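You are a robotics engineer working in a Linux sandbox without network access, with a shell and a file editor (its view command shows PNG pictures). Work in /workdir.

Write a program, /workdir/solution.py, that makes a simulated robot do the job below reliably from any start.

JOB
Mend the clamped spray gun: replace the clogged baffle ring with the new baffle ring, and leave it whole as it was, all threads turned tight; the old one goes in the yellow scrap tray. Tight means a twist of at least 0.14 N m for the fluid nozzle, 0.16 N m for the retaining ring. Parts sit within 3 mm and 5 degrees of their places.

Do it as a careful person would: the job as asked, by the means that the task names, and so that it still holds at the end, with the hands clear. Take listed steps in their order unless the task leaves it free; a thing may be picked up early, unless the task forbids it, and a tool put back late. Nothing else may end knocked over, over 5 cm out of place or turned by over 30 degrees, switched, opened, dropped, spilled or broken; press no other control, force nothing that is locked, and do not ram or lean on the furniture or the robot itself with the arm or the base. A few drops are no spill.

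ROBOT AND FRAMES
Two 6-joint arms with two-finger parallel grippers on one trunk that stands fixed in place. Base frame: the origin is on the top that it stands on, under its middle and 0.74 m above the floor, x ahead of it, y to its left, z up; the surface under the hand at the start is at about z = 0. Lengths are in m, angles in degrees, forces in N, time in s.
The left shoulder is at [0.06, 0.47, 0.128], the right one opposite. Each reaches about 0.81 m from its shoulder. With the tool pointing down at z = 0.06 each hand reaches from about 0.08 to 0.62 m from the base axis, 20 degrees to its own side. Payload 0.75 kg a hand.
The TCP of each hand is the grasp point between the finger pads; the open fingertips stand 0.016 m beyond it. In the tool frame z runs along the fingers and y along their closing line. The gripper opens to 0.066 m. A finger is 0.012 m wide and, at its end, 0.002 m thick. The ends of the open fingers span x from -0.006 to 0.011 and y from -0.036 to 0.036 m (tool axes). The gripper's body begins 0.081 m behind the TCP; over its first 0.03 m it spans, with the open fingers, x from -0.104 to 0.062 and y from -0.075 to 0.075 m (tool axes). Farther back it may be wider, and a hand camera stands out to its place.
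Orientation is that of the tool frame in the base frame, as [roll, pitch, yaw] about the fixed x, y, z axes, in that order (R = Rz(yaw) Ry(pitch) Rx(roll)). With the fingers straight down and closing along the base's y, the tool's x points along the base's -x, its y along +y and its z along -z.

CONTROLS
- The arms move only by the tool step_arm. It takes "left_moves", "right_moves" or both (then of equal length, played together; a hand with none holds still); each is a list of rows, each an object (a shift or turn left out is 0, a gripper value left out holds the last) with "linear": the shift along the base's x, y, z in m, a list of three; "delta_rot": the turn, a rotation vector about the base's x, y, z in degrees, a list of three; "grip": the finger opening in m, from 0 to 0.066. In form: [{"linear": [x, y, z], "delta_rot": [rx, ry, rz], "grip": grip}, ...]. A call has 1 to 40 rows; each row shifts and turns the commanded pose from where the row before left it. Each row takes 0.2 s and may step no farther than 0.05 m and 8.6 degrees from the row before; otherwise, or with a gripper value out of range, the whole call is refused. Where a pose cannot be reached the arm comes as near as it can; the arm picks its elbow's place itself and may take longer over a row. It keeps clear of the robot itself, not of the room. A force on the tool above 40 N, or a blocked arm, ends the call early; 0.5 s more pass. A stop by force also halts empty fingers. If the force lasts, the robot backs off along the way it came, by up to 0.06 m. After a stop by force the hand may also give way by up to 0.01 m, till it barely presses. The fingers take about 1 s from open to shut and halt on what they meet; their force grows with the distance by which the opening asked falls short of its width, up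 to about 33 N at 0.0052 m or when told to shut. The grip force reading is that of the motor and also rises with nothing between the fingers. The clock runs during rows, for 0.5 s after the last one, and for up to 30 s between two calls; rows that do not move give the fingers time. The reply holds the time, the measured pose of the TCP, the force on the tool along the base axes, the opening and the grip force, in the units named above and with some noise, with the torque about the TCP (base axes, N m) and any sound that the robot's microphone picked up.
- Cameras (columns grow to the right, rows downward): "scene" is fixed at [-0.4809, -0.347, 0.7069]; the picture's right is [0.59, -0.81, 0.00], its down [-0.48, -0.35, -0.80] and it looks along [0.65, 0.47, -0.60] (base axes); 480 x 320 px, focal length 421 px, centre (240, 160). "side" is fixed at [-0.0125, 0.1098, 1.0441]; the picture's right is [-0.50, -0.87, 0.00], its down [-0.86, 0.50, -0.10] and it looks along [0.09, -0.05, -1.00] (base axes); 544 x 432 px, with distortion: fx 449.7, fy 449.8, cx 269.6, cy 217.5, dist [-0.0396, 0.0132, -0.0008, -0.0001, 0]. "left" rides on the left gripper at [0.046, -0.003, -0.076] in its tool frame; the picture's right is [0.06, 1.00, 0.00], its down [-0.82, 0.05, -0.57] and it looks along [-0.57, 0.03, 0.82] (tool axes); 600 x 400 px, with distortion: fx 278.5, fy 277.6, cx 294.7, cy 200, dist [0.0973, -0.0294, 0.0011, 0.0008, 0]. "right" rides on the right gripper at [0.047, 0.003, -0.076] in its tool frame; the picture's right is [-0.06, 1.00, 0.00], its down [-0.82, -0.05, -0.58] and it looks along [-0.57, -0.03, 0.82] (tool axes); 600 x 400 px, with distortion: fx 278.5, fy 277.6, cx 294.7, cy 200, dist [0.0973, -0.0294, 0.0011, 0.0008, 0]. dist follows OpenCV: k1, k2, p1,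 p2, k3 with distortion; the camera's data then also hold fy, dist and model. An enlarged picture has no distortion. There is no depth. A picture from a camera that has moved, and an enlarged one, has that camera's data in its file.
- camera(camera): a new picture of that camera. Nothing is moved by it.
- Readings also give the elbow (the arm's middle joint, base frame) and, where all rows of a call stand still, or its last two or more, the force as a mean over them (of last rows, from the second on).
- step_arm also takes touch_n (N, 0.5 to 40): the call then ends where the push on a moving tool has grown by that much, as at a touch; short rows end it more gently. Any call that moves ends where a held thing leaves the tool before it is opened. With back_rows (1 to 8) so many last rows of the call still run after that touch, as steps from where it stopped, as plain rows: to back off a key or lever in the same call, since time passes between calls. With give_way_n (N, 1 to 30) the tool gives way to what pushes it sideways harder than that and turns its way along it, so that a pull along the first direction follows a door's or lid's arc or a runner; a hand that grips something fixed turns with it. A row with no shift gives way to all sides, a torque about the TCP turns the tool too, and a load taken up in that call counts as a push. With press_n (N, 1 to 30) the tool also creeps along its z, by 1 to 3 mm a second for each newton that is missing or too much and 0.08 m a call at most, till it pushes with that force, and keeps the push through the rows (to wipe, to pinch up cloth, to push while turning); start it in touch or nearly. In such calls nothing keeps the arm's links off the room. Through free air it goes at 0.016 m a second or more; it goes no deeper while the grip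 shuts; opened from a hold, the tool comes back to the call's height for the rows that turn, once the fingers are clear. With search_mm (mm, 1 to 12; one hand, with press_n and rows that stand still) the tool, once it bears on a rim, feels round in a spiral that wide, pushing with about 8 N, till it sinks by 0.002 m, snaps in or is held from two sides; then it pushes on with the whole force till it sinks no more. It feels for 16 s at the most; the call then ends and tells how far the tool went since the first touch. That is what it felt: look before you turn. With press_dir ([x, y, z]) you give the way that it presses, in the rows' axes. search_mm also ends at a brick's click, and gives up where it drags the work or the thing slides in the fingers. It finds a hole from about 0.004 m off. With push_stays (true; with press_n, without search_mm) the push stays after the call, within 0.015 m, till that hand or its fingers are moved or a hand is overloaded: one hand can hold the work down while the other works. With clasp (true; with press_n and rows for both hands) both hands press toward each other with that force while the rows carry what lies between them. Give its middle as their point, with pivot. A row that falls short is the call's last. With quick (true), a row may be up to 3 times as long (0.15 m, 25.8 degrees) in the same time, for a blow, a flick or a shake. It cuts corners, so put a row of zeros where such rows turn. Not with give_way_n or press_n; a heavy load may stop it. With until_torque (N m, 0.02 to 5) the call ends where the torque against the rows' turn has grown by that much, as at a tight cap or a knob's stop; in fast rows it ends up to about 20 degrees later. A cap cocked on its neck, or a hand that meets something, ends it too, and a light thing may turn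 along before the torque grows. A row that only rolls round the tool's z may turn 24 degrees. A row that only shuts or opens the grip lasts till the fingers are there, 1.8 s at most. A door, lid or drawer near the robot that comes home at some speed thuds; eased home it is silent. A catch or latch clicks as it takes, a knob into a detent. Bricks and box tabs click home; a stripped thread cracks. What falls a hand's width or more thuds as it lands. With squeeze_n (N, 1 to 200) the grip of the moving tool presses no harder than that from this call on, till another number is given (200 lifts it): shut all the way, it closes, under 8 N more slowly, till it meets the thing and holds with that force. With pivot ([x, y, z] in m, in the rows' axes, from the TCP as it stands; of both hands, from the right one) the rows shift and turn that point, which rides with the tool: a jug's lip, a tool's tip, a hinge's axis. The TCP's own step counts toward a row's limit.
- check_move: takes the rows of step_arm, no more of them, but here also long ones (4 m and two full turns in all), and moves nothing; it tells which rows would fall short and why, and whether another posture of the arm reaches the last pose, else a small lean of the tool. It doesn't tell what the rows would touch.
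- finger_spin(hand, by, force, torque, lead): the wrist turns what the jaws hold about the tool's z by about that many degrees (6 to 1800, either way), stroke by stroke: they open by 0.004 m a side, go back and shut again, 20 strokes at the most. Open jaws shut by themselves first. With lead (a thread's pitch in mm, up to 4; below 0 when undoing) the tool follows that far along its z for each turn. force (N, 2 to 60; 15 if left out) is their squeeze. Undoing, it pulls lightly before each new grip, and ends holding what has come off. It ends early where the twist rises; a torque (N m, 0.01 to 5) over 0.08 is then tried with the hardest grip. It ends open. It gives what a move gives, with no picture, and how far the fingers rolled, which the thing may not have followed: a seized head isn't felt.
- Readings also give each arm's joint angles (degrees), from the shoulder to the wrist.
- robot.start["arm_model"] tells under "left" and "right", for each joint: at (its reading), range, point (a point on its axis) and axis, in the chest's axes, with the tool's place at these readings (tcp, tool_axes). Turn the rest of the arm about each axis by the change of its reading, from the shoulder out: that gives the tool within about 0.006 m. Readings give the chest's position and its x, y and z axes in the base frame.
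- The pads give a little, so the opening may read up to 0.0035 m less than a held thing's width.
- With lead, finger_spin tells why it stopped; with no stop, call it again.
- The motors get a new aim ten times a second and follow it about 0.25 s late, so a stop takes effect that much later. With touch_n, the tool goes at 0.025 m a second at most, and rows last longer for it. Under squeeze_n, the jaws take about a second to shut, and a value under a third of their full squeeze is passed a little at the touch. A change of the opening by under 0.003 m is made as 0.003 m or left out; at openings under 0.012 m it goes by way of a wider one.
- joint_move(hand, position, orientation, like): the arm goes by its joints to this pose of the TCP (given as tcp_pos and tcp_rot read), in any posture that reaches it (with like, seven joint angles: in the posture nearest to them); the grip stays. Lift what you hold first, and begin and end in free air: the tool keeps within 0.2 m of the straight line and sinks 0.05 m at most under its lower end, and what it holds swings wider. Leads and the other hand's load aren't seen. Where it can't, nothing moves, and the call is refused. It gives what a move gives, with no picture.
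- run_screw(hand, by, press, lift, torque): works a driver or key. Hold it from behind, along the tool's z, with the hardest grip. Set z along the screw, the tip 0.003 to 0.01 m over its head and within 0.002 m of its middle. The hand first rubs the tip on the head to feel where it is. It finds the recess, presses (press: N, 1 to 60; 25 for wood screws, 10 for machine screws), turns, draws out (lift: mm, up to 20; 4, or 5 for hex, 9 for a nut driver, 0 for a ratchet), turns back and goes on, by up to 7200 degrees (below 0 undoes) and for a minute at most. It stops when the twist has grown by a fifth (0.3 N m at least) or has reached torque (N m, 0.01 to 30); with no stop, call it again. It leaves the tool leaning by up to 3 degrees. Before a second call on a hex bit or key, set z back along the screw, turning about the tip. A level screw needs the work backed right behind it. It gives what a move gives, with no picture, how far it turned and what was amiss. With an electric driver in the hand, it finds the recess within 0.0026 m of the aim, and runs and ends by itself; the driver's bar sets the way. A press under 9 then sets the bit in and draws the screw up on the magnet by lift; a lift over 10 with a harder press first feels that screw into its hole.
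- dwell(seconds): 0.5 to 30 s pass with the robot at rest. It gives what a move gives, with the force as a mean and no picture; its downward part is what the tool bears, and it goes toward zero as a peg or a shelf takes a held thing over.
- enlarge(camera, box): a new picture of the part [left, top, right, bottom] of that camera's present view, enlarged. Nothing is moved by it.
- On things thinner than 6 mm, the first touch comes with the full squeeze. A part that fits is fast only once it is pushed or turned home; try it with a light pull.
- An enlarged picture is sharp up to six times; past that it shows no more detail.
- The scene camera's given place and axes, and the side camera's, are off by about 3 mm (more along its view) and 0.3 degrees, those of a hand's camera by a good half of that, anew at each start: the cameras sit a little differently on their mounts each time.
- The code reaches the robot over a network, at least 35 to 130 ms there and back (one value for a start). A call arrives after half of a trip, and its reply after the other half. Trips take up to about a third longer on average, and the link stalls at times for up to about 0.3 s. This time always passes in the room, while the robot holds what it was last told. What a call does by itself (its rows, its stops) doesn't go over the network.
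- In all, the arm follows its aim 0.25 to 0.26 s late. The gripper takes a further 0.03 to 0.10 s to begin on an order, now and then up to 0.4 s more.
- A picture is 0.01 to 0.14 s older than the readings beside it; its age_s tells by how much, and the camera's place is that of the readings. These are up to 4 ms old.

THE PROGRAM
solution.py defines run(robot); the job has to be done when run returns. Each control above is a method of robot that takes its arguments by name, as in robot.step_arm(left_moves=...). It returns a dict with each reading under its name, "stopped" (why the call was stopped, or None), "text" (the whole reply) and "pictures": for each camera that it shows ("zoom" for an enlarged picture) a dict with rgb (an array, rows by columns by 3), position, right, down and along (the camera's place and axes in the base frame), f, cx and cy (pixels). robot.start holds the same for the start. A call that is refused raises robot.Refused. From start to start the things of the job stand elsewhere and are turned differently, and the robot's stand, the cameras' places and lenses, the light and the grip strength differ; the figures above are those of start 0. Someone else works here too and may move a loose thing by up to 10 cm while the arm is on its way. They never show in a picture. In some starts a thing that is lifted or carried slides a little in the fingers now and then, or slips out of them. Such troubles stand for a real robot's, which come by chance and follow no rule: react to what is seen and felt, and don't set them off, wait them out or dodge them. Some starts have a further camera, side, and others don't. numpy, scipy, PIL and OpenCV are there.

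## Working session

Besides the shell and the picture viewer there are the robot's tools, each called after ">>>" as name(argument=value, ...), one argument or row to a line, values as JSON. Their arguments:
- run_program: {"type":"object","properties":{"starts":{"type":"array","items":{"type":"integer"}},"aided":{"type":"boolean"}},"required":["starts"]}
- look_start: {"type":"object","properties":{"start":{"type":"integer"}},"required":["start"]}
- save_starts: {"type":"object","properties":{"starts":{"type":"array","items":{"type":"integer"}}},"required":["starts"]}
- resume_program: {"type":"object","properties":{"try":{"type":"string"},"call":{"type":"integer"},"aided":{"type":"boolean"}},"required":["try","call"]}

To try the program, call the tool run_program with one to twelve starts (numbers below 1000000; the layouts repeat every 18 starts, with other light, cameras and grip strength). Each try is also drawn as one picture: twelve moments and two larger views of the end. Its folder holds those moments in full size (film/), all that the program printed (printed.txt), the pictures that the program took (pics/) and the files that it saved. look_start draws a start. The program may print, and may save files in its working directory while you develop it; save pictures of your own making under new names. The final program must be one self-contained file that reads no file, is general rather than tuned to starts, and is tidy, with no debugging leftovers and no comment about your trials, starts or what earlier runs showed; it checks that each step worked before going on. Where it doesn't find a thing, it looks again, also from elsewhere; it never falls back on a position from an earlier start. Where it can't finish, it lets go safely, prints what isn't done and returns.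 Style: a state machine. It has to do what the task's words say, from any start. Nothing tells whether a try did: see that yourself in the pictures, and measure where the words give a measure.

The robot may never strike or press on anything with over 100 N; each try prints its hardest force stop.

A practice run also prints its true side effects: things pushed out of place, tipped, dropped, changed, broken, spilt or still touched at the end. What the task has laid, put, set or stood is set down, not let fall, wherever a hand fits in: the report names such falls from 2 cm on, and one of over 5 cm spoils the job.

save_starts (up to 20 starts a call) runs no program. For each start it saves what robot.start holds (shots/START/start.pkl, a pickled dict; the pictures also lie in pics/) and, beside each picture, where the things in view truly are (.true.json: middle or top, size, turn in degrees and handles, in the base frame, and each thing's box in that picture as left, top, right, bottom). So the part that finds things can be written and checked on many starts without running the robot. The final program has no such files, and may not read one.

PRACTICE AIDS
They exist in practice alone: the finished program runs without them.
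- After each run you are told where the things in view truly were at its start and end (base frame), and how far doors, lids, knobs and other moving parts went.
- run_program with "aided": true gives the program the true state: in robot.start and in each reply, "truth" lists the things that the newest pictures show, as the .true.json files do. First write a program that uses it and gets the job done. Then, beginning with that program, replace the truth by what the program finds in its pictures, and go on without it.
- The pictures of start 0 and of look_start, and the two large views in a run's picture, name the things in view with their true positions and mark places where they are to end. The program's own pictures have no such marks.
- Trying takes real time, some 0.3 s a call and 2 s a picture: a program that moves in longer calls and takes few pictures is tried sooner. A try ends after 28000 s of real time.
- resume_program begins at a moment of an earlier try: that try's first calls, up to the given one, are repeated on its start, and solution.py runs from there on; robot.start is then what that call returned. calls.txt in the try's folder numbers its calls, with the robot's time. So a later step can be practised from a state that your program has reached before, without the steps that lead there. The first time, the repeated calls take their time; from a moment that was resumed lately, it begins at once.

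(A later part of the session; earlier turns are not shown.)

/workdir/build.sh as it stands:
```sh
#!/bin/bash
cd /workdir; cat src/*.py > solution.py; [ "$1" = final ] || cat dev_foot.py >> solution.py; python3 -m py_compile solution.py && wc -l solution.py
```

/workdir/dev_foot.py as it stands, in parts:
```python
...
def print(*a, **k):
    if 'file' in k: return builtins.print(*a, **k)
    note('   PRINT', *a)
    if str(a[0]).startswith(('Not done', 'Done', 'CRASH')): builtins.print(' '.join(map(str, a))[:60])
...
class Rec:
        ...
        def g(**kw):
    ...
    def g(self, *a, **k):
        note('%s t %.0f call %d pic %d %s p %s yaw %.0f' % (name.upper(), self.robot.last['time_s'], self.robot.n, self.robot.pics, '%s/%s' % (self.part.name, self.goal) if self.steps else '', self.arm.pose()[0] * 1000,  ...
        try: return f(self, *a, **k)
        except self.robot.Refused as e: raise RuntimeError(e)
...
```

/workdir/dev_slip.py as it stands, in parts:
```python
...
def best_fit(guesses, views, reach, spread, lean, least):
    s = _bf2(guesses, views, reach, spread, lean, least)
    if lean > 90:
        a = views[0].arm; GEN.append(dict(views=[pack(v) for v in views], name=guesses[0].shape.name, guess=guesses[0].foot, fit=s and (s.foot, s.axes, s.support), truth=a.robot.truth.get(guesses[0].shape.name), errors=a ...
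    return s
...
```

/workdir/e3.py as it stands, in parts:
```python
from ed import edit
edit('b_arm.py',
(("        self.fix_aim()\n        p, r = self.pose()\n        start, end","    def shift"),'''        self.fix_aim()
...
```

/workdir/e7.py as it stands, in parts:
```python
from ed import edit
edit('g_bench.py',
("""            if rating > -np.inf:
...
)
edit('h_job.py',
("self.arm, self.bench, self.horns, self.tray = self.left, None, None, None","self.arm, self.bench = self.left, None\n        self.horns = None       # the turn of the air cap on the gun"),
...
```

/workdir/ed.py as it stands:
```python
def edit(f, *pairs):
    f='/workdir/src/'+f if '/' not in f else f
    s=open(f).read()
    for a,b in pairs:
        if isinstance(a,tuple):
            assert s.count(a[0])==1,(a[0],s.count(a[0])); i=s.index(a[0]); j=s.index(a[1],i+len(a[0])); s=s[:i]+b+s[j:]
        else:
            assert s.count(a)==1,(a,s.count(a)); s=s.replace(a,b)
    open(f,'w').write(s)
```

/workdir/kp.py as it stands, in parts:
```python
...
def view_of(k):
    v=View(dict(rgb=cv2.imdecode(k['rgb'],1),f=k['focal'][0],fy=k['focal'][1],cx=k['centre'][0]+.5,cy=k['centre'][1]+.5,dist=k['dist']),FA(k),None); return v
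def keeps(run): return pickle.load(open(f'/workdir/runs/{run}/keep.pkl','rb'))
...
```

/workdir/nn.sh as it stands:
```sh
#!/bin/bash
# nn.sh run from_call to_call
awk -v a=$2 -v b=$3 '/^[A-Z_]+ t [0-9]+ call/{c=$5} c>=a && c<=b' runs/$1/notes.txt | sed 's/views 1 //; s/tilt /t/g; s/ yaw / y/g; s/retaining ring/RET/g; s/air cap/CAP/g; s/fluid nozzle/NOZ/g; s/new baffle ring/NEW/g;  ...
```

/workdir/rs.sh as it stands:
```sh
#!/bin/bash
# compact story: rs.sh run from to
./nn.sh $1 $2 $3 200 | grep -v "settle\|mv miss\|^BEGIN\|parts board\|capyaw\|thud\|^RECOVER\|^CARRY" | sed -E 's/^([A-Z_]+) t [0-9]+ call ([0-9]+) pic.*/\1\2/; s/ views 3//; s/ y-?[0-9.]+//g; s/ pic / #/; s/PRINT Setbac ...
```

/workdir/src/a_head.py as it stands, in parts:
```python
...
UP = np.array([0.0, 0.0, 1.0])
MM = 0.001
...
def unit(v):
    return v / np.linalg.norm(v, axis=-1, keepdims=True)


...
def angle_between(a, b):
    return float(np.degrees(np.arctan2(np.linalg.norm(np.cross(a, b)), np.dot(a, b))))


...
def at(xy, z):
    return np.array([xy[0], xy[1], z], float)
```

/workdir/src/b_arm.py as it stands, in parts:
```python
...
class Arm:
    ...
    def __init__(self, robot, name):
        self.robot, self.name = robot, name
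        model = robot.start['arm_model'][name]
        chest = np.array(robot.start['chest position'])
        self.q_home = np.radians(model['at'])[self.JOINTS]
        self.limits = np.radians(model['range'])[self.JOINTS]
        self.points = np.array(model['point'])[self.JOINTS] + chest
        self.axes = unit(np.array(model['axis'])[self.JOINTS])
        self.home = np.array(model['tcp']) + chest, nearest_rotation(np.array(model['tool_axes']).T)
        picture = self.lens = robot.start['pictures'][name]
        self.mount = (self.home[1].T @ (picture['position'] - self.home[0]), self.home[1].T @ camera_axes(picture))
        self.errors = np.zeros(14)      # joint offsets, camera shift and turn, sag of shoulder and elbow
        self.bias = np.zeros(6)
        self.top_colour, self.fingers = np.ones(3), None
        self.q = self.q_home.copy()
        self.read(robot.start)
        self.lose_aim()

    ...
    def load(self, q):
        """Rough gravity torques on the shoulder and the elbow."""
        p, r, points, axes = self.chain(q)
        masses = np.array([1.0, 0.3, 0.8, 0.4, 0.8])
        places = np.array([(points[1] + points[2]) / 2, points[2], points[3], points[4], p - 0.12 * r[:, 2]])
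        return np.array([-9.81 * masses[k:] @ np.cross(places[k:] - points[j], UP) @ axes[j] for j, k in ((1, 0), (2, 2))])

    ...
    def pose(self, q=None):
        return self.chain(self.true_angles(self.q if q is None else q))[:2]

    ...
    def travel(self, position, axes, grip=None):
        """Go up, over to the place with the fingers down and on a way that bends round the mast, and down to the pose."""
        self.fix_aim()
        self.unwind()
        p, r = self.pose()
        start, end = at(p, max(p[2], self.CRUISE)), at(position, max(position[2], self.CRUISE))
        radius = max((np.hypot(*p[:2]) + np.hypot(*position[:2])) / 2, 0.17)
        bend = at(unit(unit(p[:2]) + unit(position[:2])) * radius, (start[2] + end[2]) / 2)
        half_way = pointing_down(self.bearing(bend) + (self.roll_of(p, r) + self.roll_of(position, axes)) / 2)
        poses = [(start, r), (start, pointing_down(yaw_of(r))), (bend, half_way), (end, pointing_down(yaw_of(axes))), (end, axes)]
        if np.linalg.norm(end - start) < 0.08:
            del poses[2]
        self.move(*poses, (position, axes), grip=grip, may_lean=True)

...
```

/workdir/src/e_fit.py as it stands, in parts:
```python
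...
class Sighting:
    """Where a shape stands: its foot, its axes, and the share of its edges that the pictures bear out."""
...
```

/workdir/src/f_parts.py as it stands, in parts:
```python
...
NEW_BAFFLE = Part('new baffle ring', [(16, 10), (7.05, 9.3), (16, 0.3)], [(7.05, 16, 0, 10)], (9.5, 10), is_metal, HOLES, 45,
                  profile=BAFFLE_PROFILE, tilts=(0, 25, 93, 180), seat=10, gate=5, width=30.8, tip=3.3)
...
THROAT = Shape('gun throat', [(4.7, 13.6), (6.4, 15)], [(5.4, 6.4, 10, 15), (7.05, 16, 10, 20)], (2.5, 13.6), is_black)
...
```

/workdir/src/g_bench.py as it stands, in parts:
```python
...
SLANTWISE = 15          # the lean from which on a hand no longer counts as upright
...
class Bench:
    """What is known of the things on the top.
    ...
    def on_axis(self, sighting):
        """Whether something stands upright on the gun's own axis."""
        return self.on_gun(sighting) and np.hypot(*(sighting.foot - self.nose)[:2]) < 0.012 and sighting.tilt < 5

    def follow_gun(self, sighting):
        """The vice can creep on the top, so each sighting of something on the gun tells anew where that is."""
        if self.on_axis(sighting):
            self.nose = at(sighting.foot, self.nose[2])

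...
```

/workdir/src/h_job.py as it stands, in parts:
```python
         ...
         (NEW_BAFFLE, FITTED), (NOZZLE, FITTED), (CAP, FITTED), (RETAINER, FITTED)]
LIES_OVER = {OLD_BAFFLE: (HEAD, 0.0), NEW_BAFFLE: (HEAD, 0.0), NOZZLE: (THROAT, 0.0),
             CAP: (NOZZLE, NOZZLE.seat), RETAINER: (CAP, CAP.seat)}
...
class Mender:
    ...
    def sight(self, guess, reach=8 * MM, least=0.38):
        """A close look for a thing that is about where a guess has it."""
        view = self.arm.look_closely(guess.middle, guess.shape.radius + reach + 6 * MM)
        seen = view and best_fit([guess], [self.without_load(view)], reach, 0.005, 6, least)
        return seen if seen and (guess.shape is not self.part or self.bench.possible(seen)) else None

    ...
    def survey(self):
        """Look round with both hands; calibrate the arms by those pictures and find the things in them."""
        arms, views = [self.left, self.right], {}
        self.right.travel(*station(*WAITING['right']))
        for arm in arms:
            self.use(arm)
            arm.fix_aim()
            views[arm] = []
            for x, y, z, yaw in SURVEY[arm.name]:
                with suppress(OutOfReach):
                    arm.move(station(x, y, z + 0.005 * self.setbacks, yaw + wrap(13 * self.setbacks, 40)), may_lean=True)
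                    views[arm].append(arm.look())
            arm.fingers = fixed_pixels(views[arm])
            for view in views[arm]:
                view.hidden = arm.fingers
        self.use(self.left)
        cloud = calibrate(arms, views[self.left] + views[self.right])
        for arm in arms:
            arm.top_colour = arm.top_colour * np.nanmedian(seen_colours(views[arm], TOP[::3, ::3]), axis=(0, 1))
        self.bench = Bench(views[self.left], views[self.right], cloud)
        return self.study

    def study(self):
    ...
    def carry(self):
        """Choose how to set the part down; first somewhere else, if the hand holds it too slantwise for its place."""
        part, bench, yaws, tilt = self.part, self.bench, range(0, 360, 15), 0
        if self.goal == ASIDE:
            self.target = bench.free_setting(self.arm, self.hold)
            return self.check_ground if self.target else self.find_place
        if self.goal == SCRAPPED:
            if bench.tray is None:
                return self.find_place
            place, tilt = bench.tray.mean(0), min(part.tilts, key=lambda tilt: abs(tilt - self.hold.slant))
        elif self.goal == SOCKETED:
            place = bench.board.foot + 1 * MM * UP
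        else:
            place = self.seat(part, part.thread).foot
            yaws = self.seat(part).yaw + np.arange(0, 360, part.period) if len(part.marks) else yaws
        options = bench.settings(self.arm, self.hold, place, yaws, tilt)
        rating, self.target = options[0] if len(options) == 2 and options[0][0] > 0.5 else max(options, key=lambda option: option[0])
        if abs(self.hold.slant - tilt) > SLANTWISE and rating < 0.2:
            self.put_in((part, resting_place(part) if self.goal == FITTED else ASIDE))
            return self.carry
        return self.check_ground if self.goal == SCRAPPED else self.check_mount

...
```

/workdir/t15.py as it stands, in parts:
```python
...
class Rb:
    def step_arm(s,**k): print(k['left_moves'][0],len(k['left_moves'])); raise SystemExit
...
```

```bash
cd /workdir; python3 sm.py 030 | sed 's/; commanded pose is now measured[^;]*//; s/stopped in row//g; s/(left hand)://g' | cut -c1-480; ./nn.sh 030_start75 40 130 150 | head -70
```

```text
030_start70 OK 1000.3 762 F13 .13/.30/.28 .30/.21/.55 | check_mount@217 INJECTED NOZ at [130. -11. 221.]; check_ground@306 INJECTED OLD at [131. -11. 219.]; find_place@332 place for OLD had to be sought again 
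030_start71 FAIL 909.1 568 F23  | check_mount@199 INJECTED NOZ at [156. 103. 218.]; search@206 NOZ/sock; check_mount@292 INJECTED NEW at [ 27. 289. 112.]; search@299 NEW/fitted; lower@382 NOZ does not go down; lower@408 NOZ does not go down; lower@426 NOZ does not go down; lower@442 NOZ does not go down; lower@464 NOZ does not go down ...6 more
030_start72 OK 1157.7 779 F14 .19/.31/.25 .24/.32/.87 | check_ground@140 INJECTED CAP at [212. 197. 215.]; search@147 CAP/aside; check_mount@311 INJECTED NEW at [101. 221. 217.]; search@318 NEW/fitted 
030_start73 OK 1414.4 826 F18 .22/.23/.29 .20/.34/.52 | check_ground@146 INJECTED CAP at [113. 112. 218.]; search@153 CAP/aside; check_mount@247 INJECTED NOZ at [104. 155. 218.]; search@254 NOZ/sock; verify@388 NOZ is not where it was expected; search@403 NOZ/fitted; examine@446 NOZ is nowhere to be seen; pick@451 NOZ has moved; approach@517 NOZ has tipped in fingers ...1 more
030_start74 OK 1017.1 717 F12 .11/.22/.30 .12/.25/.32 | check_ground@225 INJECTED OLD at [192. -55. 219.]; search@232 OLD/tray; check_mount@346 INJECTED NOZ at [195. 239. 135.]; search@353 NOZ/fitted 
030_start75 FAIL 362.1 250 F24  | lift@103 INJECTED RET at [123.  42. 199.]; ! 122  7  held thing left tool; unscrew@113 left arm was stopped:  7  held thing left to; pick@131 RET does not come up; pick@146 RET does not come up; pick@168 RET does not come up; pick@180 RET does not come up; pick@198 RET does not come up; pick@219 RET does not come up ...2 more
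030_start76 OK 1060.5 752 F14 .10/.29/.31 .35/.17/.72 | check_ground@136 INJECTED CAP at [186. 153. 219.]; search@143 CAP/aside; check_mount@369 INJECTED NOZ at [191. 206. 161.]; search@376 NOZ/fitted; lower@422 NOZ does not go down 
030_start77 OK 1277.3 795 F13 .19/.31/.24 .12/.28/.34 | check_ground@137 INJECTED CAP at [185. 171. 217.]; search@144 CAP/aside; check_mount@206 INJECTED NOZ at [208. 133. 217.]; search@213 NOZ/sock; ! 572  29  held thing left tool; check_ground@571 left arm was stopped:  29  held thing left t; search@576 CAP/aside; lower@669 RET does not go down 
030_start78 OK 1082.4 761 F23 .16/.23/.29 .14/.27/.35 | check_mount@297 INJECTED NEW at [ 65. 176. 113.]; search@304 NEW/fitted; check_mount@375 INJECTED NOZ at [147. 254. 171.]; search@382 NOZ/fitted 
030_start79 OK 1063.7 719 F14 .10/.23/.30 .18/.29/.80 | check_mount@201 INJECTED NOZ at [172.  42. 218.]; check_mount@552 INJECTED RET at [ 73. 214. 192.]; search@559 RET/fitted 
STUDY t 73 call 55 pic 25 RET/laid aside p [199.4 277.7 264.3] y-5
 fit RET [123.6 42.6 123.9] t1.0 y0.1 sup 0.63 pic 26 TRUE [129. 40.] z 124 t0 y-90.0
 fit CAP [123.6 42.7 139.8] t0.9 y-89.4 sup 0.57 pic 26 TRUE [129. 40.] z 140 t0 y-90.0
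 fit RET [123.4 41.9 123.1] t1.0 y-0.0 sup 0.60 pic 27 TRUE [129. 40.] z 124 t0 y-90.0
 fit CAP [123. 42. 139.3] t0.9 y88.5 sup 0.65 pic 27 TRUE [129. 40.] z 140 t0 y-90.0
 fit RET [123.3 42.8 123.9] t0.7 y0.0 sup 0.62 pic 28 TRUE [129. 40.] z 124 t0 y-90.0
 fit CAP [123.2 42.7 140.1] t0.6 y-89.6 sup 0.57 pic 28 TRUE [129. 40.] z 140 t0 y-90.0
BEGIN_STEP t 110 call 61 pic 28 RET/laid aside p [122.2 43.7 192.1] y138
LOCATE t 110 call 61 pic 28 RET/laid aside p [122.2 43.7 192.1] y138
 fit RET [123.3 42.6 123.8] t0.5 y-90.2 sup 0.64 pic 29 TRUE [129. 40.] z 124 t0 y-90.0
UNSCREW t 112 call 63 pic 29 RET/laid aside p [122.6 45.3 174.7] y121
 mv miss [1. 2.4 -2. ] F [-0.7, -1.3, 2.7] open 58.1
 settle 2 [0.4 0. 0. ] [-0.1 -0. 0.1] 
 fit RET [123. 43. 125.3] t0.5 y-90.2 sup 0.56 pic 30 TRUE [129. 40.] z 126 t0 y-135.0
 mv miss [0.1 0.2 -0.5] F [-0.9, 6.4, -2.7] open 58.3
 settle 0 [-0.1 -0.2 0.5] [0.3 0.1 0.5] 
 fit RET [123.1 42.8 126.5] t0.3 y-90.2 sup 0.60 pic 31 TRUE [129. 40.] z 127 t0 y-180.0
 mv miss [-0. 0.6 0. ] F [-2.1, 7.1, -1.3] open 58.3
 settle 2 [-0.5 0.1 0.4] [-0.2 0.2 0.2] 
 fit RET [123.2 42.9 128. ] t0.3 y-90.2 sup 0.64 pic 32 TRUE [129. 40.] z 128 t0 y136.0
 mv miss [0.3 0.9 -0. ] F [-1.8, 5.0, -2.4] open 58.3
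 settle 2 [0.1 0.4 -0.2] [-0.1 0. 0.1] 
 mv miss [0.2 0.7 -0.9] F [-0.4, 1.6, -3.9] open 40.2
 mv miss [0.2 -0.6 0.2] F [-0.6, 0.3, -4.0] open 40.2
LIFT t 172 call 103 pic 32 RET/laid aside p [123.5 41.7 153.5] y76
 capyaw 104 -89.0 step_arm 12
 PRINT Setback: INJECTED RET at [123. 42. 199.]
RECOVER t 178 call 106 pic 32 RET/laid aside p [122.7 41.9 199. ] y76
 mv miss [-1.2 -0.6 0.8] F [-0.3, 2.1, -4.1] open 58.3
LOCATE t 182 call 110 pic 32 RET/laid aside p [123.4 41.6 221.9] y76
 fit RET [123.3 42.7 128.4] t0.6 y-90.2 sup 0.62 pic 33 TRUE [129. 40.] z 129 t0 y91.0
UNSCREW t 193 call 113 pic 33 RET/laid aside p [124.1 44.8 180.1] y120
 mv miss [0.8 1.5 -0.6] F [0.6, -1.1, 2.3] open 58.3
 settle 4 [-0.2 -0.2 -0.2] [-0. -0.1 0.1] 
 capyaw 122 -83.0 step_arm 15
 ! 122 stopped in row 7 (left hand): the held thing left the tool; the commanded pose is now the measured one
 PRINT Setback: the left arm was stopped: stopped in row 7 (left hand): the held thing left the tool; the commanded pose is now the measured one
RECOVER t 205 call 122 pic 33 RET/laid aside p [137. 51. 149.8] y-124
 mv miss [-0.6 -0.8 -1.4] F [0.5, -0.2, -3.6] open 58.3
LOCATE t 211 call 126 pic 33 RET/laid aside p [136. 51.2 212.2] y-125
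 fit RET [109.1 33.8 128. ] t0.8 y-90.2 sup 0.60 pic 34 TRUE [115. 31.] z 129 t0 y35.0
 fit RET [109.6 33.6 128.5] t0.3 y-90.2 sup 0.63 pic 35 TRUE [115. 31.] z 129 t0 y35.0
```

```bash
cd /workdir && ./nn.sh 030_start75 131 146 150 | head -30; ls runs/030_start75/ runs/030_start75/film | head -30; sed -n '113,124p' runs/030_start75/calls.txt | cut -c1-200; ./rs.sh 030_start74 225 300 260
```

```text
PICK t 227 call 131 pic 35 RET/laid aside p [107.3 34.3 178.7] y10
 settle 3 [-0.3 0. -0.8] [0.3 0.1 0.4] 
 fit RET [109.6 33.8 128.2] t0.4 y-90.2 sup 0.60 pic 36 TRUE [115. 31.] z 129 t0 y35.0
 mv miss [-0.4 0.4 1.6] F [0.2, -0.8, 2.5] open 58.3
 settle 1 [0.3 0.4 0.1] [0.4 0. -0.1] 
 mv miss [-0. -0. -2.9] F [-1.5, 7.7, -10.4] open 41.3
 PRINT Setback: the RET does not come up
RECOVER t 237 call 141 pic 36 RET/laid aside p [109.4 34.1 147.7] y10
 mv miss [-0.3 -1.1 1.6] F [0.1, 1.1, -3.5] open 58.3
LOCATE t 242 call 144 pic 36 RET/laid aside p [108.8 32.8 209.6] y10
 fit RET [109.6 33.3 128.4] t0.7 y-90.2 sup 0.66 pic 37 TRUE [115. 31.] z 129 t0 y35.0
PICK t 244 call 146 pic 37 RET/laid aside p [110.2 33. 186.8] y0
 settle 0 [0.6 -0.3 -0.6] [0.2 -0.1 0. ] 
 fit RET [109.4 33.7 128. ] t0.4 y-90.2 sup 0.61 pic 38 TRUE [115. 31.] z 129 t0 y35.0
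 mv miss [-0.9 0.4 0.2] F [-0.7, -1.1, 1.7] open 58.3
 settle 11 [0.3 0.1 0.7] [0.2 0.2 -0. ] 
 mv miss [-0.2 0.2 -3. ] F [-0.1, 4.3, -14.5] open 41.3
 PRINT Setback: the RET does not come up
runs/030_start75/:
calls.txt
film
film.png
gen.pkl
keep.pkl
notes.txt
pics
printed.txt
solution.py

runs/030_start75/film:
00_0s.png
01_18s.png
02_44s.png
03_63s.png
04_104s.png
05_123s.png
06_154s.png
07_181s.png
08_217s.png
09_256s.png
10_316s.png
11_362s.png
113 193.5 s enlarge
114 195.8 s step_arm
115 196.6 s step_arm
116 197.4 s step_arm
117 198.2 s step_arm
118 199.0 s step_arm
119 199.8 s step_arm
120 201.5 s step_arm
121 202.9 s step_arm
122 204.9 s step_arm
123 205.7 s step_arm
124 207.3 s step_arm

CHECK_GROUND225 | INJECTED OLD at [192 -55 219]
SEARCH232 | leads [220 -116] [204 -240] TRUE [0.21, -0.113, 0.005]
EXAMINE246 | OLD [218 -117 -0] t2 sup 0.52 #66 TRUE [210 -113] z 0 t180
LOCATE252 | OLD [217 -117 -0] t0 sup 0.87 #67 TRUE [210 -113] z 0 t180
PICK255 | OLD [217 -117 -0] t0 sup 0.81 #68 TRUE [210 -113] z 0 t180
LIFT266 | OLD [213 -120 21 ] t1 sup 0.76 #69 TRUE [207 -116] z 21 t178
CHECK_GROUND268 APPROACH270 | OLD [113 -221 37] t0 sup 0.64 #71 TRUE [105 -217] z 38 t179 | OLD [117 -218 14] t0 sup 0.64 #72 TRUE [110 -215] z 15 t178
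LOWER275 VERIFY283 | OLD [118 -217 3] t0 sup 0.81 #73 TRUE [111 -213] z 4 t180
LOCATE299 | NEW [116 238 11] t0 sup 0.99 #81 TRUE [108 241] z 12 t0
```

```bash
cd /workdir && cat > solution.py <<'E'
import numpy as np
from scipy.spatial.transform import Rotation as R
def run(robot):
    def show(tag, r):
        t=[x for x in robot.camera(camera='left').get('truth',[]) if x['name']=='retaining ring']
        print(tag, np.round(np.array(r['left_tcp_pos'])*1000,1), r['left_contact_force'], r['left_wrist_torque'][2], r['left_opening'], t and (t[0]['yaw'], t[0]['foot_top_z'][0], t[0]['centre'][:2]), r['stopped'])
    r=robot.dwell(seconds=0.5); show('0',r)
    z=-R.from_euler('xyz',r['left_tcp_rot'],degrees=True).as_matrix()[:,2]
    for k in range(12):
        r=robot.step_arm(left_moves=[{'delta_rot':(z*10).tolist()}]*2); show(k,r)
E
```

```text
(no output)
```

>>> resume_program(
  try="030_start75",
  call=120,
  aided=true,
)

```text
start 75: the program ran to its end; ended at 216 s after 26 calls; force stops 0; side effects: gn ring is still touched; picture: runs/031_start75/film.png
truly, at the start (base frame, m): new baffle ring middle [0.15, 0.189, 0.017], turned 150.0 degrees; air cap middle [0.129, 0.04, 0.155], turned -90.0 degrees; retaining ring middle [0.129, 0.04, 0.136], turned -90.0 degrees; scrap top [0.158, -0.226, 0.004], turned -82.0 degrees; spray gun leaflet middle [0.333, 0.081, 0.133], turned -94.0 degrees; gun parts board middle [0.083, 0.248, 0.014], turned -76.0 degrees; clamped spray gun middle [0.129, 0.01, 0.068], turned -90.0 degrees; yellow scrap tray middle [0.158, -0.226, 0.015], turned -82.0 degrees; lacquer bottle middle [0.129, -0.71, 0.02], turned -180.0 degrees
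truly, at the end (base frame, m): new baffle ring middle [0.15, 0.189, 0.017], turned 150.0 degrees; air cap middle [0.129, 0.04, 0.156], turned 67.0 degrees; fluid nozzle middle [0.129, 0.04, 0.142], turned -90.0 degrees; retaining ring middle [0.13, 0.041, 0.143], turned -76.0 degrees; scrap top [0.158, -0.226, 0.004], turned -82.0 degrees; clamped spray gun middle [0.129, 0.01, 0.068], turned -90.0 degrees; spray gun leaflet middle [0.333, 0.081, 0.133], turned -94.0 degrees; gun parts board middle [0.083, 0.248, 0.014], turned -76.0 degrees; yellow scrap tray middle [0.158, -0.226, 0.015], turned -82.0 degrees
0 [122.8  39.1 150.1] [0.0, -4.0, 1.8] 0.0 0.0413 (91.0, 0.129, [0.129, 0.04]) None
0 [122.6  39.3 150. ] [1.0, -1.2, -0.4] -0.58 0.0405 (93.0, 0.129, [0.129, 0.04]) None
1 [127.1  38.1 149.9] [3.6, -8.1, -1.2] -0.34 0.0405 (93.0, 0.129, [0.129, 0.04]) None
2 [127.4  39.4 151.2] [2.2, 3.6, -0.6] -0.01 0.0402 (105.0, 0.13, [0.129, 0.04]) None
3 [126.1  40.8 152.2] [1.4, 4.7, -2.7] -0.02 0.0402 (125.0, 0.131, [0.128, 0.04]) None
4 [125.8  41.7 154.2] [0.0, 6.6, -3.0] -0.03 0.0402 (145.0, 0.133, [0.128, 0.039]) None
5 [124.9  42.6 154.3] [-0.5, 9.1, -3.0] 0.02 0.0402 (165.0, 0.133, [0.129, 0.039]) None
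6 [123.6  43.2 154.5] [0.9, 9.4, -0.6] -0.06 0.0402 (-175.0, 0.133, [0.129, 0.039]) None
7 [121.9  43.1 153.8] [-2.7, 10.4, -2.6] 0.02 0.0402 (-156.0, 0.132, [0.129, 0.039]) None
8 [120.5  42.7 154.2] [-1.0, 7.8, -1.4] -0.03 0.0402 (-135.0, 0.132, [0.13, 0.039]) None
9 [119.7  42.1 154.5] [-2.1, 7.4, -2.0] -0.02 0.0402 (-116.0, 0.132, [0.13, 0.04]) None
10 [118.8  41.  154.6] [-2.6, 1.9, -0.2] -0.07 0.0402 (-96.0, 0.132, [0.13, 0.04]) None
11 [118.1  39.5 152.5] [-1.9, -2.6, 1.4] -0.06 0.0402 (-76.0, 0.13, [0.13, 0.041]) None
```

```bash
cd /workdir && ./rs.sh 030_start71 345 445 330; ./nn.sh 030_start71 382 400 120 | grep "mv miss\|settle" | head; echo ====; ./rs.sh 030_start73 355 560 240
```

```text
VERIFY359 | NEW [131 39 131] t1 sup 0.92 #94 TRUE [129 40] z 130 t0
LOCATE360 | grasp -0.20 slant 45 lean 32 | NOZ [131 97 16] t65 sup 0.71 #95 TRUE [113 98] z 4 t65
PICK362 | grasp -0.27 slant 45 lean 32 | NOZ [132 97 17] t65 sup 0.75 #96 TRUE [113 98] z 4 t65
LIFT373 | NOZ [133 98 40] t65 sup 0.79 #97 TRUE [114 99] z 27 t66
CHECK_MOUNT375 | gun throat [131 34 119 ] t0 sup 0.43 #98 
APPROACH377 | NOZ [131 35 180] t0 sup 0.83 #99 TRUE [128 38] z 180 t0 | NOZ [131 34 152] t0 sup 0.81 #100 TRUE [128 37] z 151 t0
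LOWER382 | the NOZ does not go down
CHECK_MOUNT399 | gun throat [131 36 120] t0 sup 0.42 #101 
APPROACH401 | NOZ [127 36 170] t7 sup 0.82 #102 TRUE [126 41] z 168 t8 | NOZ [131 37 145] t1 sup 0.83 #103 TRUE [128 39] z 145 t1
LOWER408 | the NOZ does not go down
CHECK_MOUNT418 | gun throat [131 36 121] t0 sup 0.44 #104 
APPROACH420 | NOZ [129 36 177] t0 sup 0.84 #105 TRUE [126 39] z 177 t0 | NOZ [133 33 154] t0 sup 0.81 #106 TRUE [130 36] z 154 t1
LOWER426 | the NOZ does not go down
CHECK_MOUNT432 | gun throat [131 36 120] t0 sup 0.39 #107 
APPROACH434 | NOZ [135 35 178] t2 sup 0.84 #108 TRUE [132 37] z 177 t3 | NOZ [131 35 151] t0 sup 0.81 #109 TRUE [128 38] z 150 t0
LOWER442 | the NOZ does not go down

 mv miss [-0.2 -2.6 3.5] F [1.8, -0.5, 8.6] open 18.9
 settle 14 [0.1 -0.3 -1.7] [0.4 -0. -0. ] FAILED
 mv miss [0. 0.1 4.3] F [2.8, 1.5, 22.9] open 18.9
 mv miss [0.1 2.6 -16. ] F [0.7, -1.2, -4.0] open 18.9
====

PICK356 | grasp 0.32 slant 100 lean 14 | NOZ [192 195 10] t90 sup 0.67 #96 TRUE [203 184] z -4 t90
LIFT373 | NOZ [191 193 36] t90 sup 0.66 #97 TRUE [201 182] z 22 t90 | grasp 0.87 slant 100 lean 32 | grasp 0.68 slant 75 lean 7 | grasp 0.51 slant 45 lean 23 | grasp 0.88 slant 75 lean 12 | grasp 0.41 slant 35 lean 34 | grasp 0.83 slant 45 
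CHECK_GROUND375 APPROACH377 | NOZ [136 204 43] t67 sup 0.71 #99 TRUE [117 206] z 30 t68 | NOZ [136 202 17] t67 sup 0.66 #100 TRUE [118 203] z 4 t68
LOWER382 VERIFY388 | NOZ None #101 TRUE [113 210] z -2 t90 | the NOZ is not where it was expected
LOCATE392 | grasp 0.83 slant 45 lean 24 | NOZ [135 207 0] t74 sup 0.38 #102 TRUE [113 210] z -2 t90 | grasp 0.58 slant 75 lean 1 | NOZ [134 204 0 ] t79 sup 0.36 #103 TRUE [113 210] z -2 t90 | grasp -0.40 slant 80 lean 1 | NOZ [134 204 0] t8
LOCATE399 | grasp -0.69 slant 80 lean 2 | NOZ [134 205 2] t84 sup 0.35 #105 TRUE [113 210] z -2 t90
LOCATE401 | grasp -0.14 slant 85 lean 0 | NOZ None #106 TRUE [113 210] z -2 t90
SEARCH403 | leads [114 208] [112 82] [100 60] [306 -140] [398 376] TRUE [0.113, 0.21, 0.01]
EXAMINE417 | NOZ None #116 TRUE [113 210] z -2 t90
EXAMINE423 | NOZ None #119 TRUE [113 210] z -2 t90
EXAMINE429 | NOZ None #122 TRUE [113 210] z -2 t90
EXAMINE435 | NOZ None #125 TRUE [113 210] z -2 t90
EXAMINE441 EXAMINE441 | NOZ None views 2 #127 TRUE [113 210] z -2 t90
EXAMINE446 | the NOZ is nowhere to be seen
LOCATE449 | grasp -0.14 slant 85 lean 0 | NOZ [134 204 2] t87 sup 0.41 #128 TRUE [113 210] z -2 t90
PICK451 | grasp -0.67 slant 85 lean 2 | NOZ [133 205 9] t90 sup 0.62 #129 TRUE [113 210] z -2 t90 | the NOZ has moved
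LOCATE458 | grasp 0.93 slant 90 lean 0 | NOZ [133 205 9] t90 sup 0.55 #130 TRUE [113 210] z -2 t90
PICK460 | grasp 0.93 slant 90 lean 0 | NOZ [132 205 8] t86 sup 0.37 #131 TRUE [113 210] z -2 t90
LIFT477 | NOZ None #132 TRUE [112 210] z 22 t90 | NOZ [132 204 33] t89 sup 0.80 #132 TRUE [112 210] z 22 t90 | grasp 0.40 slant 70 lean 10 | grasp 0.25 slant 45 lean 23 | grasp 0.73 slant 70 lean 10 | grasp 0.87 slant 45 lean 23
CHECK_GROUND479 APPROACH481 | NOZ [-21 163 36] t61 sup 0.32 #134 TRUE [-40 160] z 30 t68 | NOZ [-19 161 21] t73 sup 0.58 #135 TRUE [-39 157] z 10 t74
LOWER486 VERIFY493 | NOZ [-22 162 7] t86 sup 0.33 #136 TRUE [-41 158] z -2 t90
LOCATE494 | grasp 0.02 slant 45 lean 41 | NOZ [-21 162 10] t89 sup 0.73 #137 TRUE [-41 158] z -2 t90 | grasp 0.46 slant 45 lean 45 | NOZ [-24 161 9] t82 sup 0.50 #138 TRUE [-41 158] z -2 t90 | grasp 0.87 slant 45 lean 37 | NOZ [-22 162 8] t
LOCATE500 | grasp 0.87 slant 45 lean 38 | NOZ [-21 162 10] t89 sup 0.65 #140 TRUE [-41 158] z -2 t90 | grasp 0.52 slant 45 lean 45 | NOZ [-21 162 10] t89 sup 0.74 #141 TRUE [-41 158] z -2 t90
PICK504 | grasp 0.55 slant 45 lean 45 | NOZ [-21 162 10] t90 sup 0.69 #142 TRUE [-41 158] z -2 t90
LIFT513 | NOZ [-20 162 28] t77 sup 0.54 #143 TRUE [-42 157] z 23 t90
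CHECK_MOUNT515 | gun throat [131 39 121] t0 sup 0.45 #144 
APPROACH517 | NOZ [138 37 178] t13 sup 0.82 #145 TRUE [131 38] z 176 t13 | the NOZ has tipped in the fingers
CHECK_MOUNT520 | gun throat [131 37 120] t0 sup 0.39 #146 
APPROACH522 | NOZ [131 39 177] t0 sup 0.80 #147 TRUE [128 40] z 177 t0 | NOZ [130 38 151] t0 sup 0.63 #148 TRUE [127 39] z 151 t0
LOWER527 | the NOZ does not go down
CHECK_MOUNT539 | gun throat [131 37 120] t0 sup 0.33 #149 
APPROACH541 | NOZ [132 35 179 ] t0 sup 0.83 #150 TRUE [129 36] z 179 t1 | NOZ [133 36 153] t0 sup 0.78 #151 TRUE [130 38] z 153 t1
LOWER547 VERIFY556 | NOZ [132 39 127] t0 sup 0.68 #152 TRUE [129 40] z 128 t0
TIGHTEN557 | 0.04 0.03 0.02 0.02 0.04 0.07 0.04 0.05 fit NOZ [132 39 127] t0 sup 0.80 #153 TRUE [129 40] z 127 t0 | 0.03 0.02 0.05 0.04 0.02 0.05 0.01 0.03 fit NOZ [132 39 126] t0 sup 0.83 #154 TRUE [129 40] z 126 t0 | 0.03 0.03 0.04 0.06 0
```

```bash
cd /workdir && ./build.sh && cat > th.py <<'E'
from kp import *
import glob
for d in sorted(glob.glob('runs/030_*')+glob.glob('runs/029_*')+glob.glob('runs/027_start7')):
    run=d.split('/')[1]; K=keeps(run); out=[]
    for i,k in enumerate(K):
        if k['name']=='gun throat':
            v=view_of(k); g=Sighting(THROAT,*k['guess'])
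            b=best_fit([Sighting(NEW_BAFFLE,g.foot+0.01*UP)],[v],0.012,0.005,6,0.3)
            nz=[x for x in K[i+1:i+3] if x['name']=='fluid nozzle' and x['fit'] and x['truth']]
            nose=[x for x in K[:i] if x['name']=='retaining ring' and x['truth']][0]['truth']['centre'][:2]
            if not nz or not k['fit']: continue
            x=nz[-1]; ref=x['fit'][0][:2]-np.array(x['truth']['centre'][:2])+nose
            lean=angle_between(k['tool'][1][:,2],-UP)
            out.append('L%.0f T%s B%s'%(lean,np.round((k['fit'][0][:2]-ref)*1000,1),'None' if b is None else '%s %.2f z%.1f'%(np.round((b.foot[:2]-ref)*1000,1),b.support,(b.foot[2]-g.foot[2])*1000-10)))
    print(run[4:],' | '.join(out[:4]))
E
python3 th.py 2>&1 | sed 's/\[ */[/g; s/  */ /g' | cut -c1-220
```

```text
1994 solution.py
start7 L45 T[6.5 -10.3] B[-0.6 -0.1] 0.76 z1.5 | L43 T[7.4 -11.8] B[0.5 -0. ] 0.62 z1.5 | L44 T[6.7 -10.8] B[0.4 -0.7] 0.60 z1.3 | L41 T[6.9 -11. ] B[0.6 -0.1] 0.71 z1.4
start52 L1 T[-0.5 -0.1] B[0.1 -1.2] 0.89 z0.4
start56 L0 T[0. 0.2] B[0.7 -0.5] 0.93 z0.1
start58 L0 T[-0.1 0.7] B[-0.4 -0.6] 0.93 z0.2
start59 L0 T[0. -0.2] B[0.1 -0.7] 0.92 z0.5
start60 L1 T[0.4 -0.3] B[1. -0.3] 0.89 z0.7
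start61 L1 T[0.5 0.5] B[1. 0.1] 0.93 z0.8
start62 L1 T[-0.2 -0.9] B[-0.4 -0.2] 0.96 z0.8
start63 L1 T[-0.3 1.1] B[-0.2 0.3] 0.91 z0.5
start64 L0 T[0.4 0.9] B[0.6 -0.1] 0.98 z0.7
start65 L0 T[-0.7 0.9] B[-0.1 0.3] 0.90 z0.4
start66 L1 T[0.5 -0.1] B[1.2 -0.8] 0.80 z0.4
start67 L0 T[0.2 0.4] B[0.6 0. ] 0.91 z2.0
start70 L1 T[-0. 0.6] B[0.5 0.3] 0.89 z0.9
start71 L46 T[-0.8 -3.6] B[1.3 0.8] 0.80 z1.5 | L44 T[-0.6 -2. ] B[-0. -0.8] 0.76 z0.2 | L37 T[-0.7 -1. ] B[-0.5 -0. ] 0.82 z1.0 | L37 T[-0.8 -1.5] B[-0.1 -0.4] 0.85 z0.8
start72 L0 T[0.2 -0.1] B[0.2 -0.8] 0.89 z0.5
start73 L31 T[-4.7 -0.1] B[-4.8 0.4] 0.92 z0.4 | L45 T[-1. -1.3] B[-0.6 0.7] 0.83 z0.5 | L44 T[-0.8 -0.9] B[-0.2 0.7] 0.84 z0.1
start74 L1 T[0.2 0.6] B[0.6 0. ] 0.92 z0.2
start75 
start76 L0 T[-1.7 -0.2] B[-0.7 0.6] 0.94 z0.3 | L1 T[-0. 0.1] B[-0. -0.9] 0.91 z0.4
start77 L30 T[0.7 -0.6] B[0.8 -1.1] 0.93 z0.5
start78 L1 T[-1. 0.4] B[0.1 -1. ] 0.90 z0.6
start79 L1 T[-0. 0.4] B[0.7 -1.4] 0.91 z0.5
```

```bash
cd /workdir && cat > /tmp/e.py <<'E'
from ed import edit
edit('h_job.py',
 ("NOZZLE: (THROAT, 0.0),","NOZZLE: (NEW_BAFFLE, NEW_BAFFLE.seat),"),
 ("""            return self.find_place
        self.bench.follow_gun(under)
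""","""            return self.find_place
        if guess.shape is NEW_BAFFLE and self.hold.slant < SLANTWISE:
            throat = self.sight(Sighting(THROAT, at(under.foot, self.bench.nose[2])), reach=3 * MM, least=0.3)
            if throat and np.linalg.norm((throat.foot - under.foot)[:2]) < 2 * MM:
                under.foot[:2] = (under.foot + throat.foot)[:2] / 2
        self.bench.follow_gun(under)
"""),
 ("""        self.bench = Bench(views[self.left], views[self.right], cloud)
""","""        self.bench = Bench(views[self.left], views[self.right], cloud)
        self.left.tall = self.right.tall = self.bench.tall
"""))
edit('g_bench.py',
 ("np.hypot(*(sighting.foot - self.nose)[:2]) < 0.012 and sighting.tilt < 5","np.hypot(*(sighting.foot - self.nose)[:2]) < 0.03 and sighting.tilt < 5"))
edit('b_arm.py',
 ("""        self.top_colour, self.fingers = np.ones(3), None
""","""        self.top_colour, self.fingers = np.ones(3), None
        self.tall = np.zeros((0, 3))    # points on things that the hand may have to pass over
"""),
 ("""        start, end = at(p, max(p[2], self.CRUISE)), at(position, max(position[2], self.CRUISE))
        radius = max((np.hypot(*p[:2]) + np.hypot(*position[:2])) / 2, 0.17)
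        bend = at(unit(unit(p[:2]) + unit(position[:2])) * radius, (start[2] + end[2]) / 2)
""","""        bend = unit(unit(p[:2]) + unit(position[:2])) * np.clip((np.hypot(*p[:2]) + np.hypot(*position[:2])) / 2, 0.17, 0.24)
        if np.linalg.norm((position - p)[:2]) < 0.08:
            bend = (p + position)[:2] / 2
        way = np.vstack([np.linspace(p[:2], bend, 12), np.linspace(bend, position[:2], 12)])
        passed = self.tall[np.linalg.norm(self.tall[:, None, :2] - way, axis=-1).min(1) < 0.075]
        height = np.clip(passed[:, 2].max(initial=0.0) + 0.07, self.CRUISE, 0.33)
        start, end = at(p, max(p[2], height)), at(position, max(position[2], height))
        bend = at(bend, (start[2] + end[2]) / 2)
"""),
 ("""        if np.linalg.norm(end - start) < 0.08:
            del poses[2]
""",""))
E
PYTHONPATH=/workdir python3 /tmp/e.py && ./build.sh && grep -n "def travel" -A18 src/b_arm.py; cat > tl.py <<'E'
from devkit import *
import glob
for d in sorted(glob.glob('runs/030_*')):
    st,G,L=pickle.load(open(d+'/gen.pkl','rb'))
    if L:
        t=L[0]['bench']['tall']; n=L[0]['bench']['nose']
        near=t[(t[:,0]<0.29)&(t[:,2]>0.15)]
        far=t[t[:,0]>0.29]
        print(d[-7:],len(t),'nose',np.round(n,3),'far z max %.3f x min %.3f y %.2f..%.2f'%(far[:,2].max(),far[:,0].min(),far[:,1].min(),far[:,1].max()),'near',len(near),np.round(near[::max(1,len(near)//4)]*1000).astype(int).tolist())
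E
python3 tl.py
```

```text
2003 solution.py
221:    def travel(self, position, axes, grip=None):
222-        """Go up, over to the place with the fingers down and on a way that bends round the mast, and down to the pose."""
223-        self.fix_aim()
224-        self.unwind()
225-        p, r = self.pose()
226-        bend = unit(unit(p[:2]) + unit(position[:2])) * np.clip((np.hypot(*p[:2]) + np.hypot(*position[:2])) / 2, 0.17, 0.24)
227-        if np.linalg.norm((position - p)[:2]) < 0.08:
228-            bend = (p + position)[:2] / 2
229-        way = np.vstack([np.linspace(p[:2], bend, 12), np.linspace(bend, position[:2], 12)])
230-        passed = self.tall[np.linalg.norm(self.tall[:, None, :2] - way, axis=-1).min(1) < 0.075]
231-        height = np.clip(passed[:, 2].max(initial=0.0) + 0.07, self.CRUISE, 0.33)
232-        start, end = at(p, max(p[2], height)), at(position, max(position[2], height))
233-        bend = at(bend, (start[2] + end[2]) / 2)
234-        half_way = pointing_down(self.bearing(bend) + (self.roll_of(p, r) + self.roll_of(position, axes)) / 2)
235-        poses = [(start, r), (start, pointing_down(yaw_of(r))), (bend, half_way), (end, pointing_down(yaw_of(axes))), (end, axes)]
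236-        self.move(*poses, (position, axes), grip=grip, may_lean=True)
237-
238-    def shift(self, by, step, free=False, may_lean=False):
239-        position, axes = self.pose()
start71 599 nose [0.13 0.04 0.12] far z max 0.255 x min 0.290 y -0.17..0.21 near 0 []
start72 524 nose [0.17 0.04 0.12] far z max 0.189 x min 0.291 y -0.09..0.30 near 0 []
start73 804 nose [0.13 0.04 0.12] far z max 0.251 x min 0.290 y -0.10..0.31 near 0 []
start74 723 nose [0.19 0.04 0.12] far z max 0.248 x min 0.290 y -0.11..0.30 near 0 []
start76 623 nose [0.18 0.04 0.12] far z max 0.252 x min 0.308 y -0.12..0.28 near 0 []
start77 649 nose [0.18 0.04 0.12] far z max 0.255 x min 0.300 y -0.20..0.19 near 0 []
start78 666 nose [0.18 0.04 0.12] far z max 0.228 x min 0.290 y -0.21..0.20 near 0 []
start79 660 nose [0.17 0.04 0.12] far z max 0.250 x min 0.290 y -0.21..0.19 near 0 []
```

```bash
cd /workdir && cat > /tmp/e.py <<'E'
from ed import edit
edit('b_arm.py',
 ("np.clip((np.hypot(*p[:2]) + np.hypot(*position[:2])) / 2, 0.17, 0.24)","max((np.hypot(*p[:2]) + np.hypot(*position[:2])) / 2, 0.17)"),
 ('''"""Go up, over to the place with the fingers down and on a way that bends round the mast, and down to the pose."""''',
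  '''"""Go up, across with the fingers down on a way that bends round the mast and clears tall things, and down to the pose."""'''))
E
PYTHONPATH=/workdir python3 /tmp/e.py && ./build.sh && cat dev_slip.py >> solution.py && python3 -m py_compile solution.py
```

```text
2003 solution.py
```

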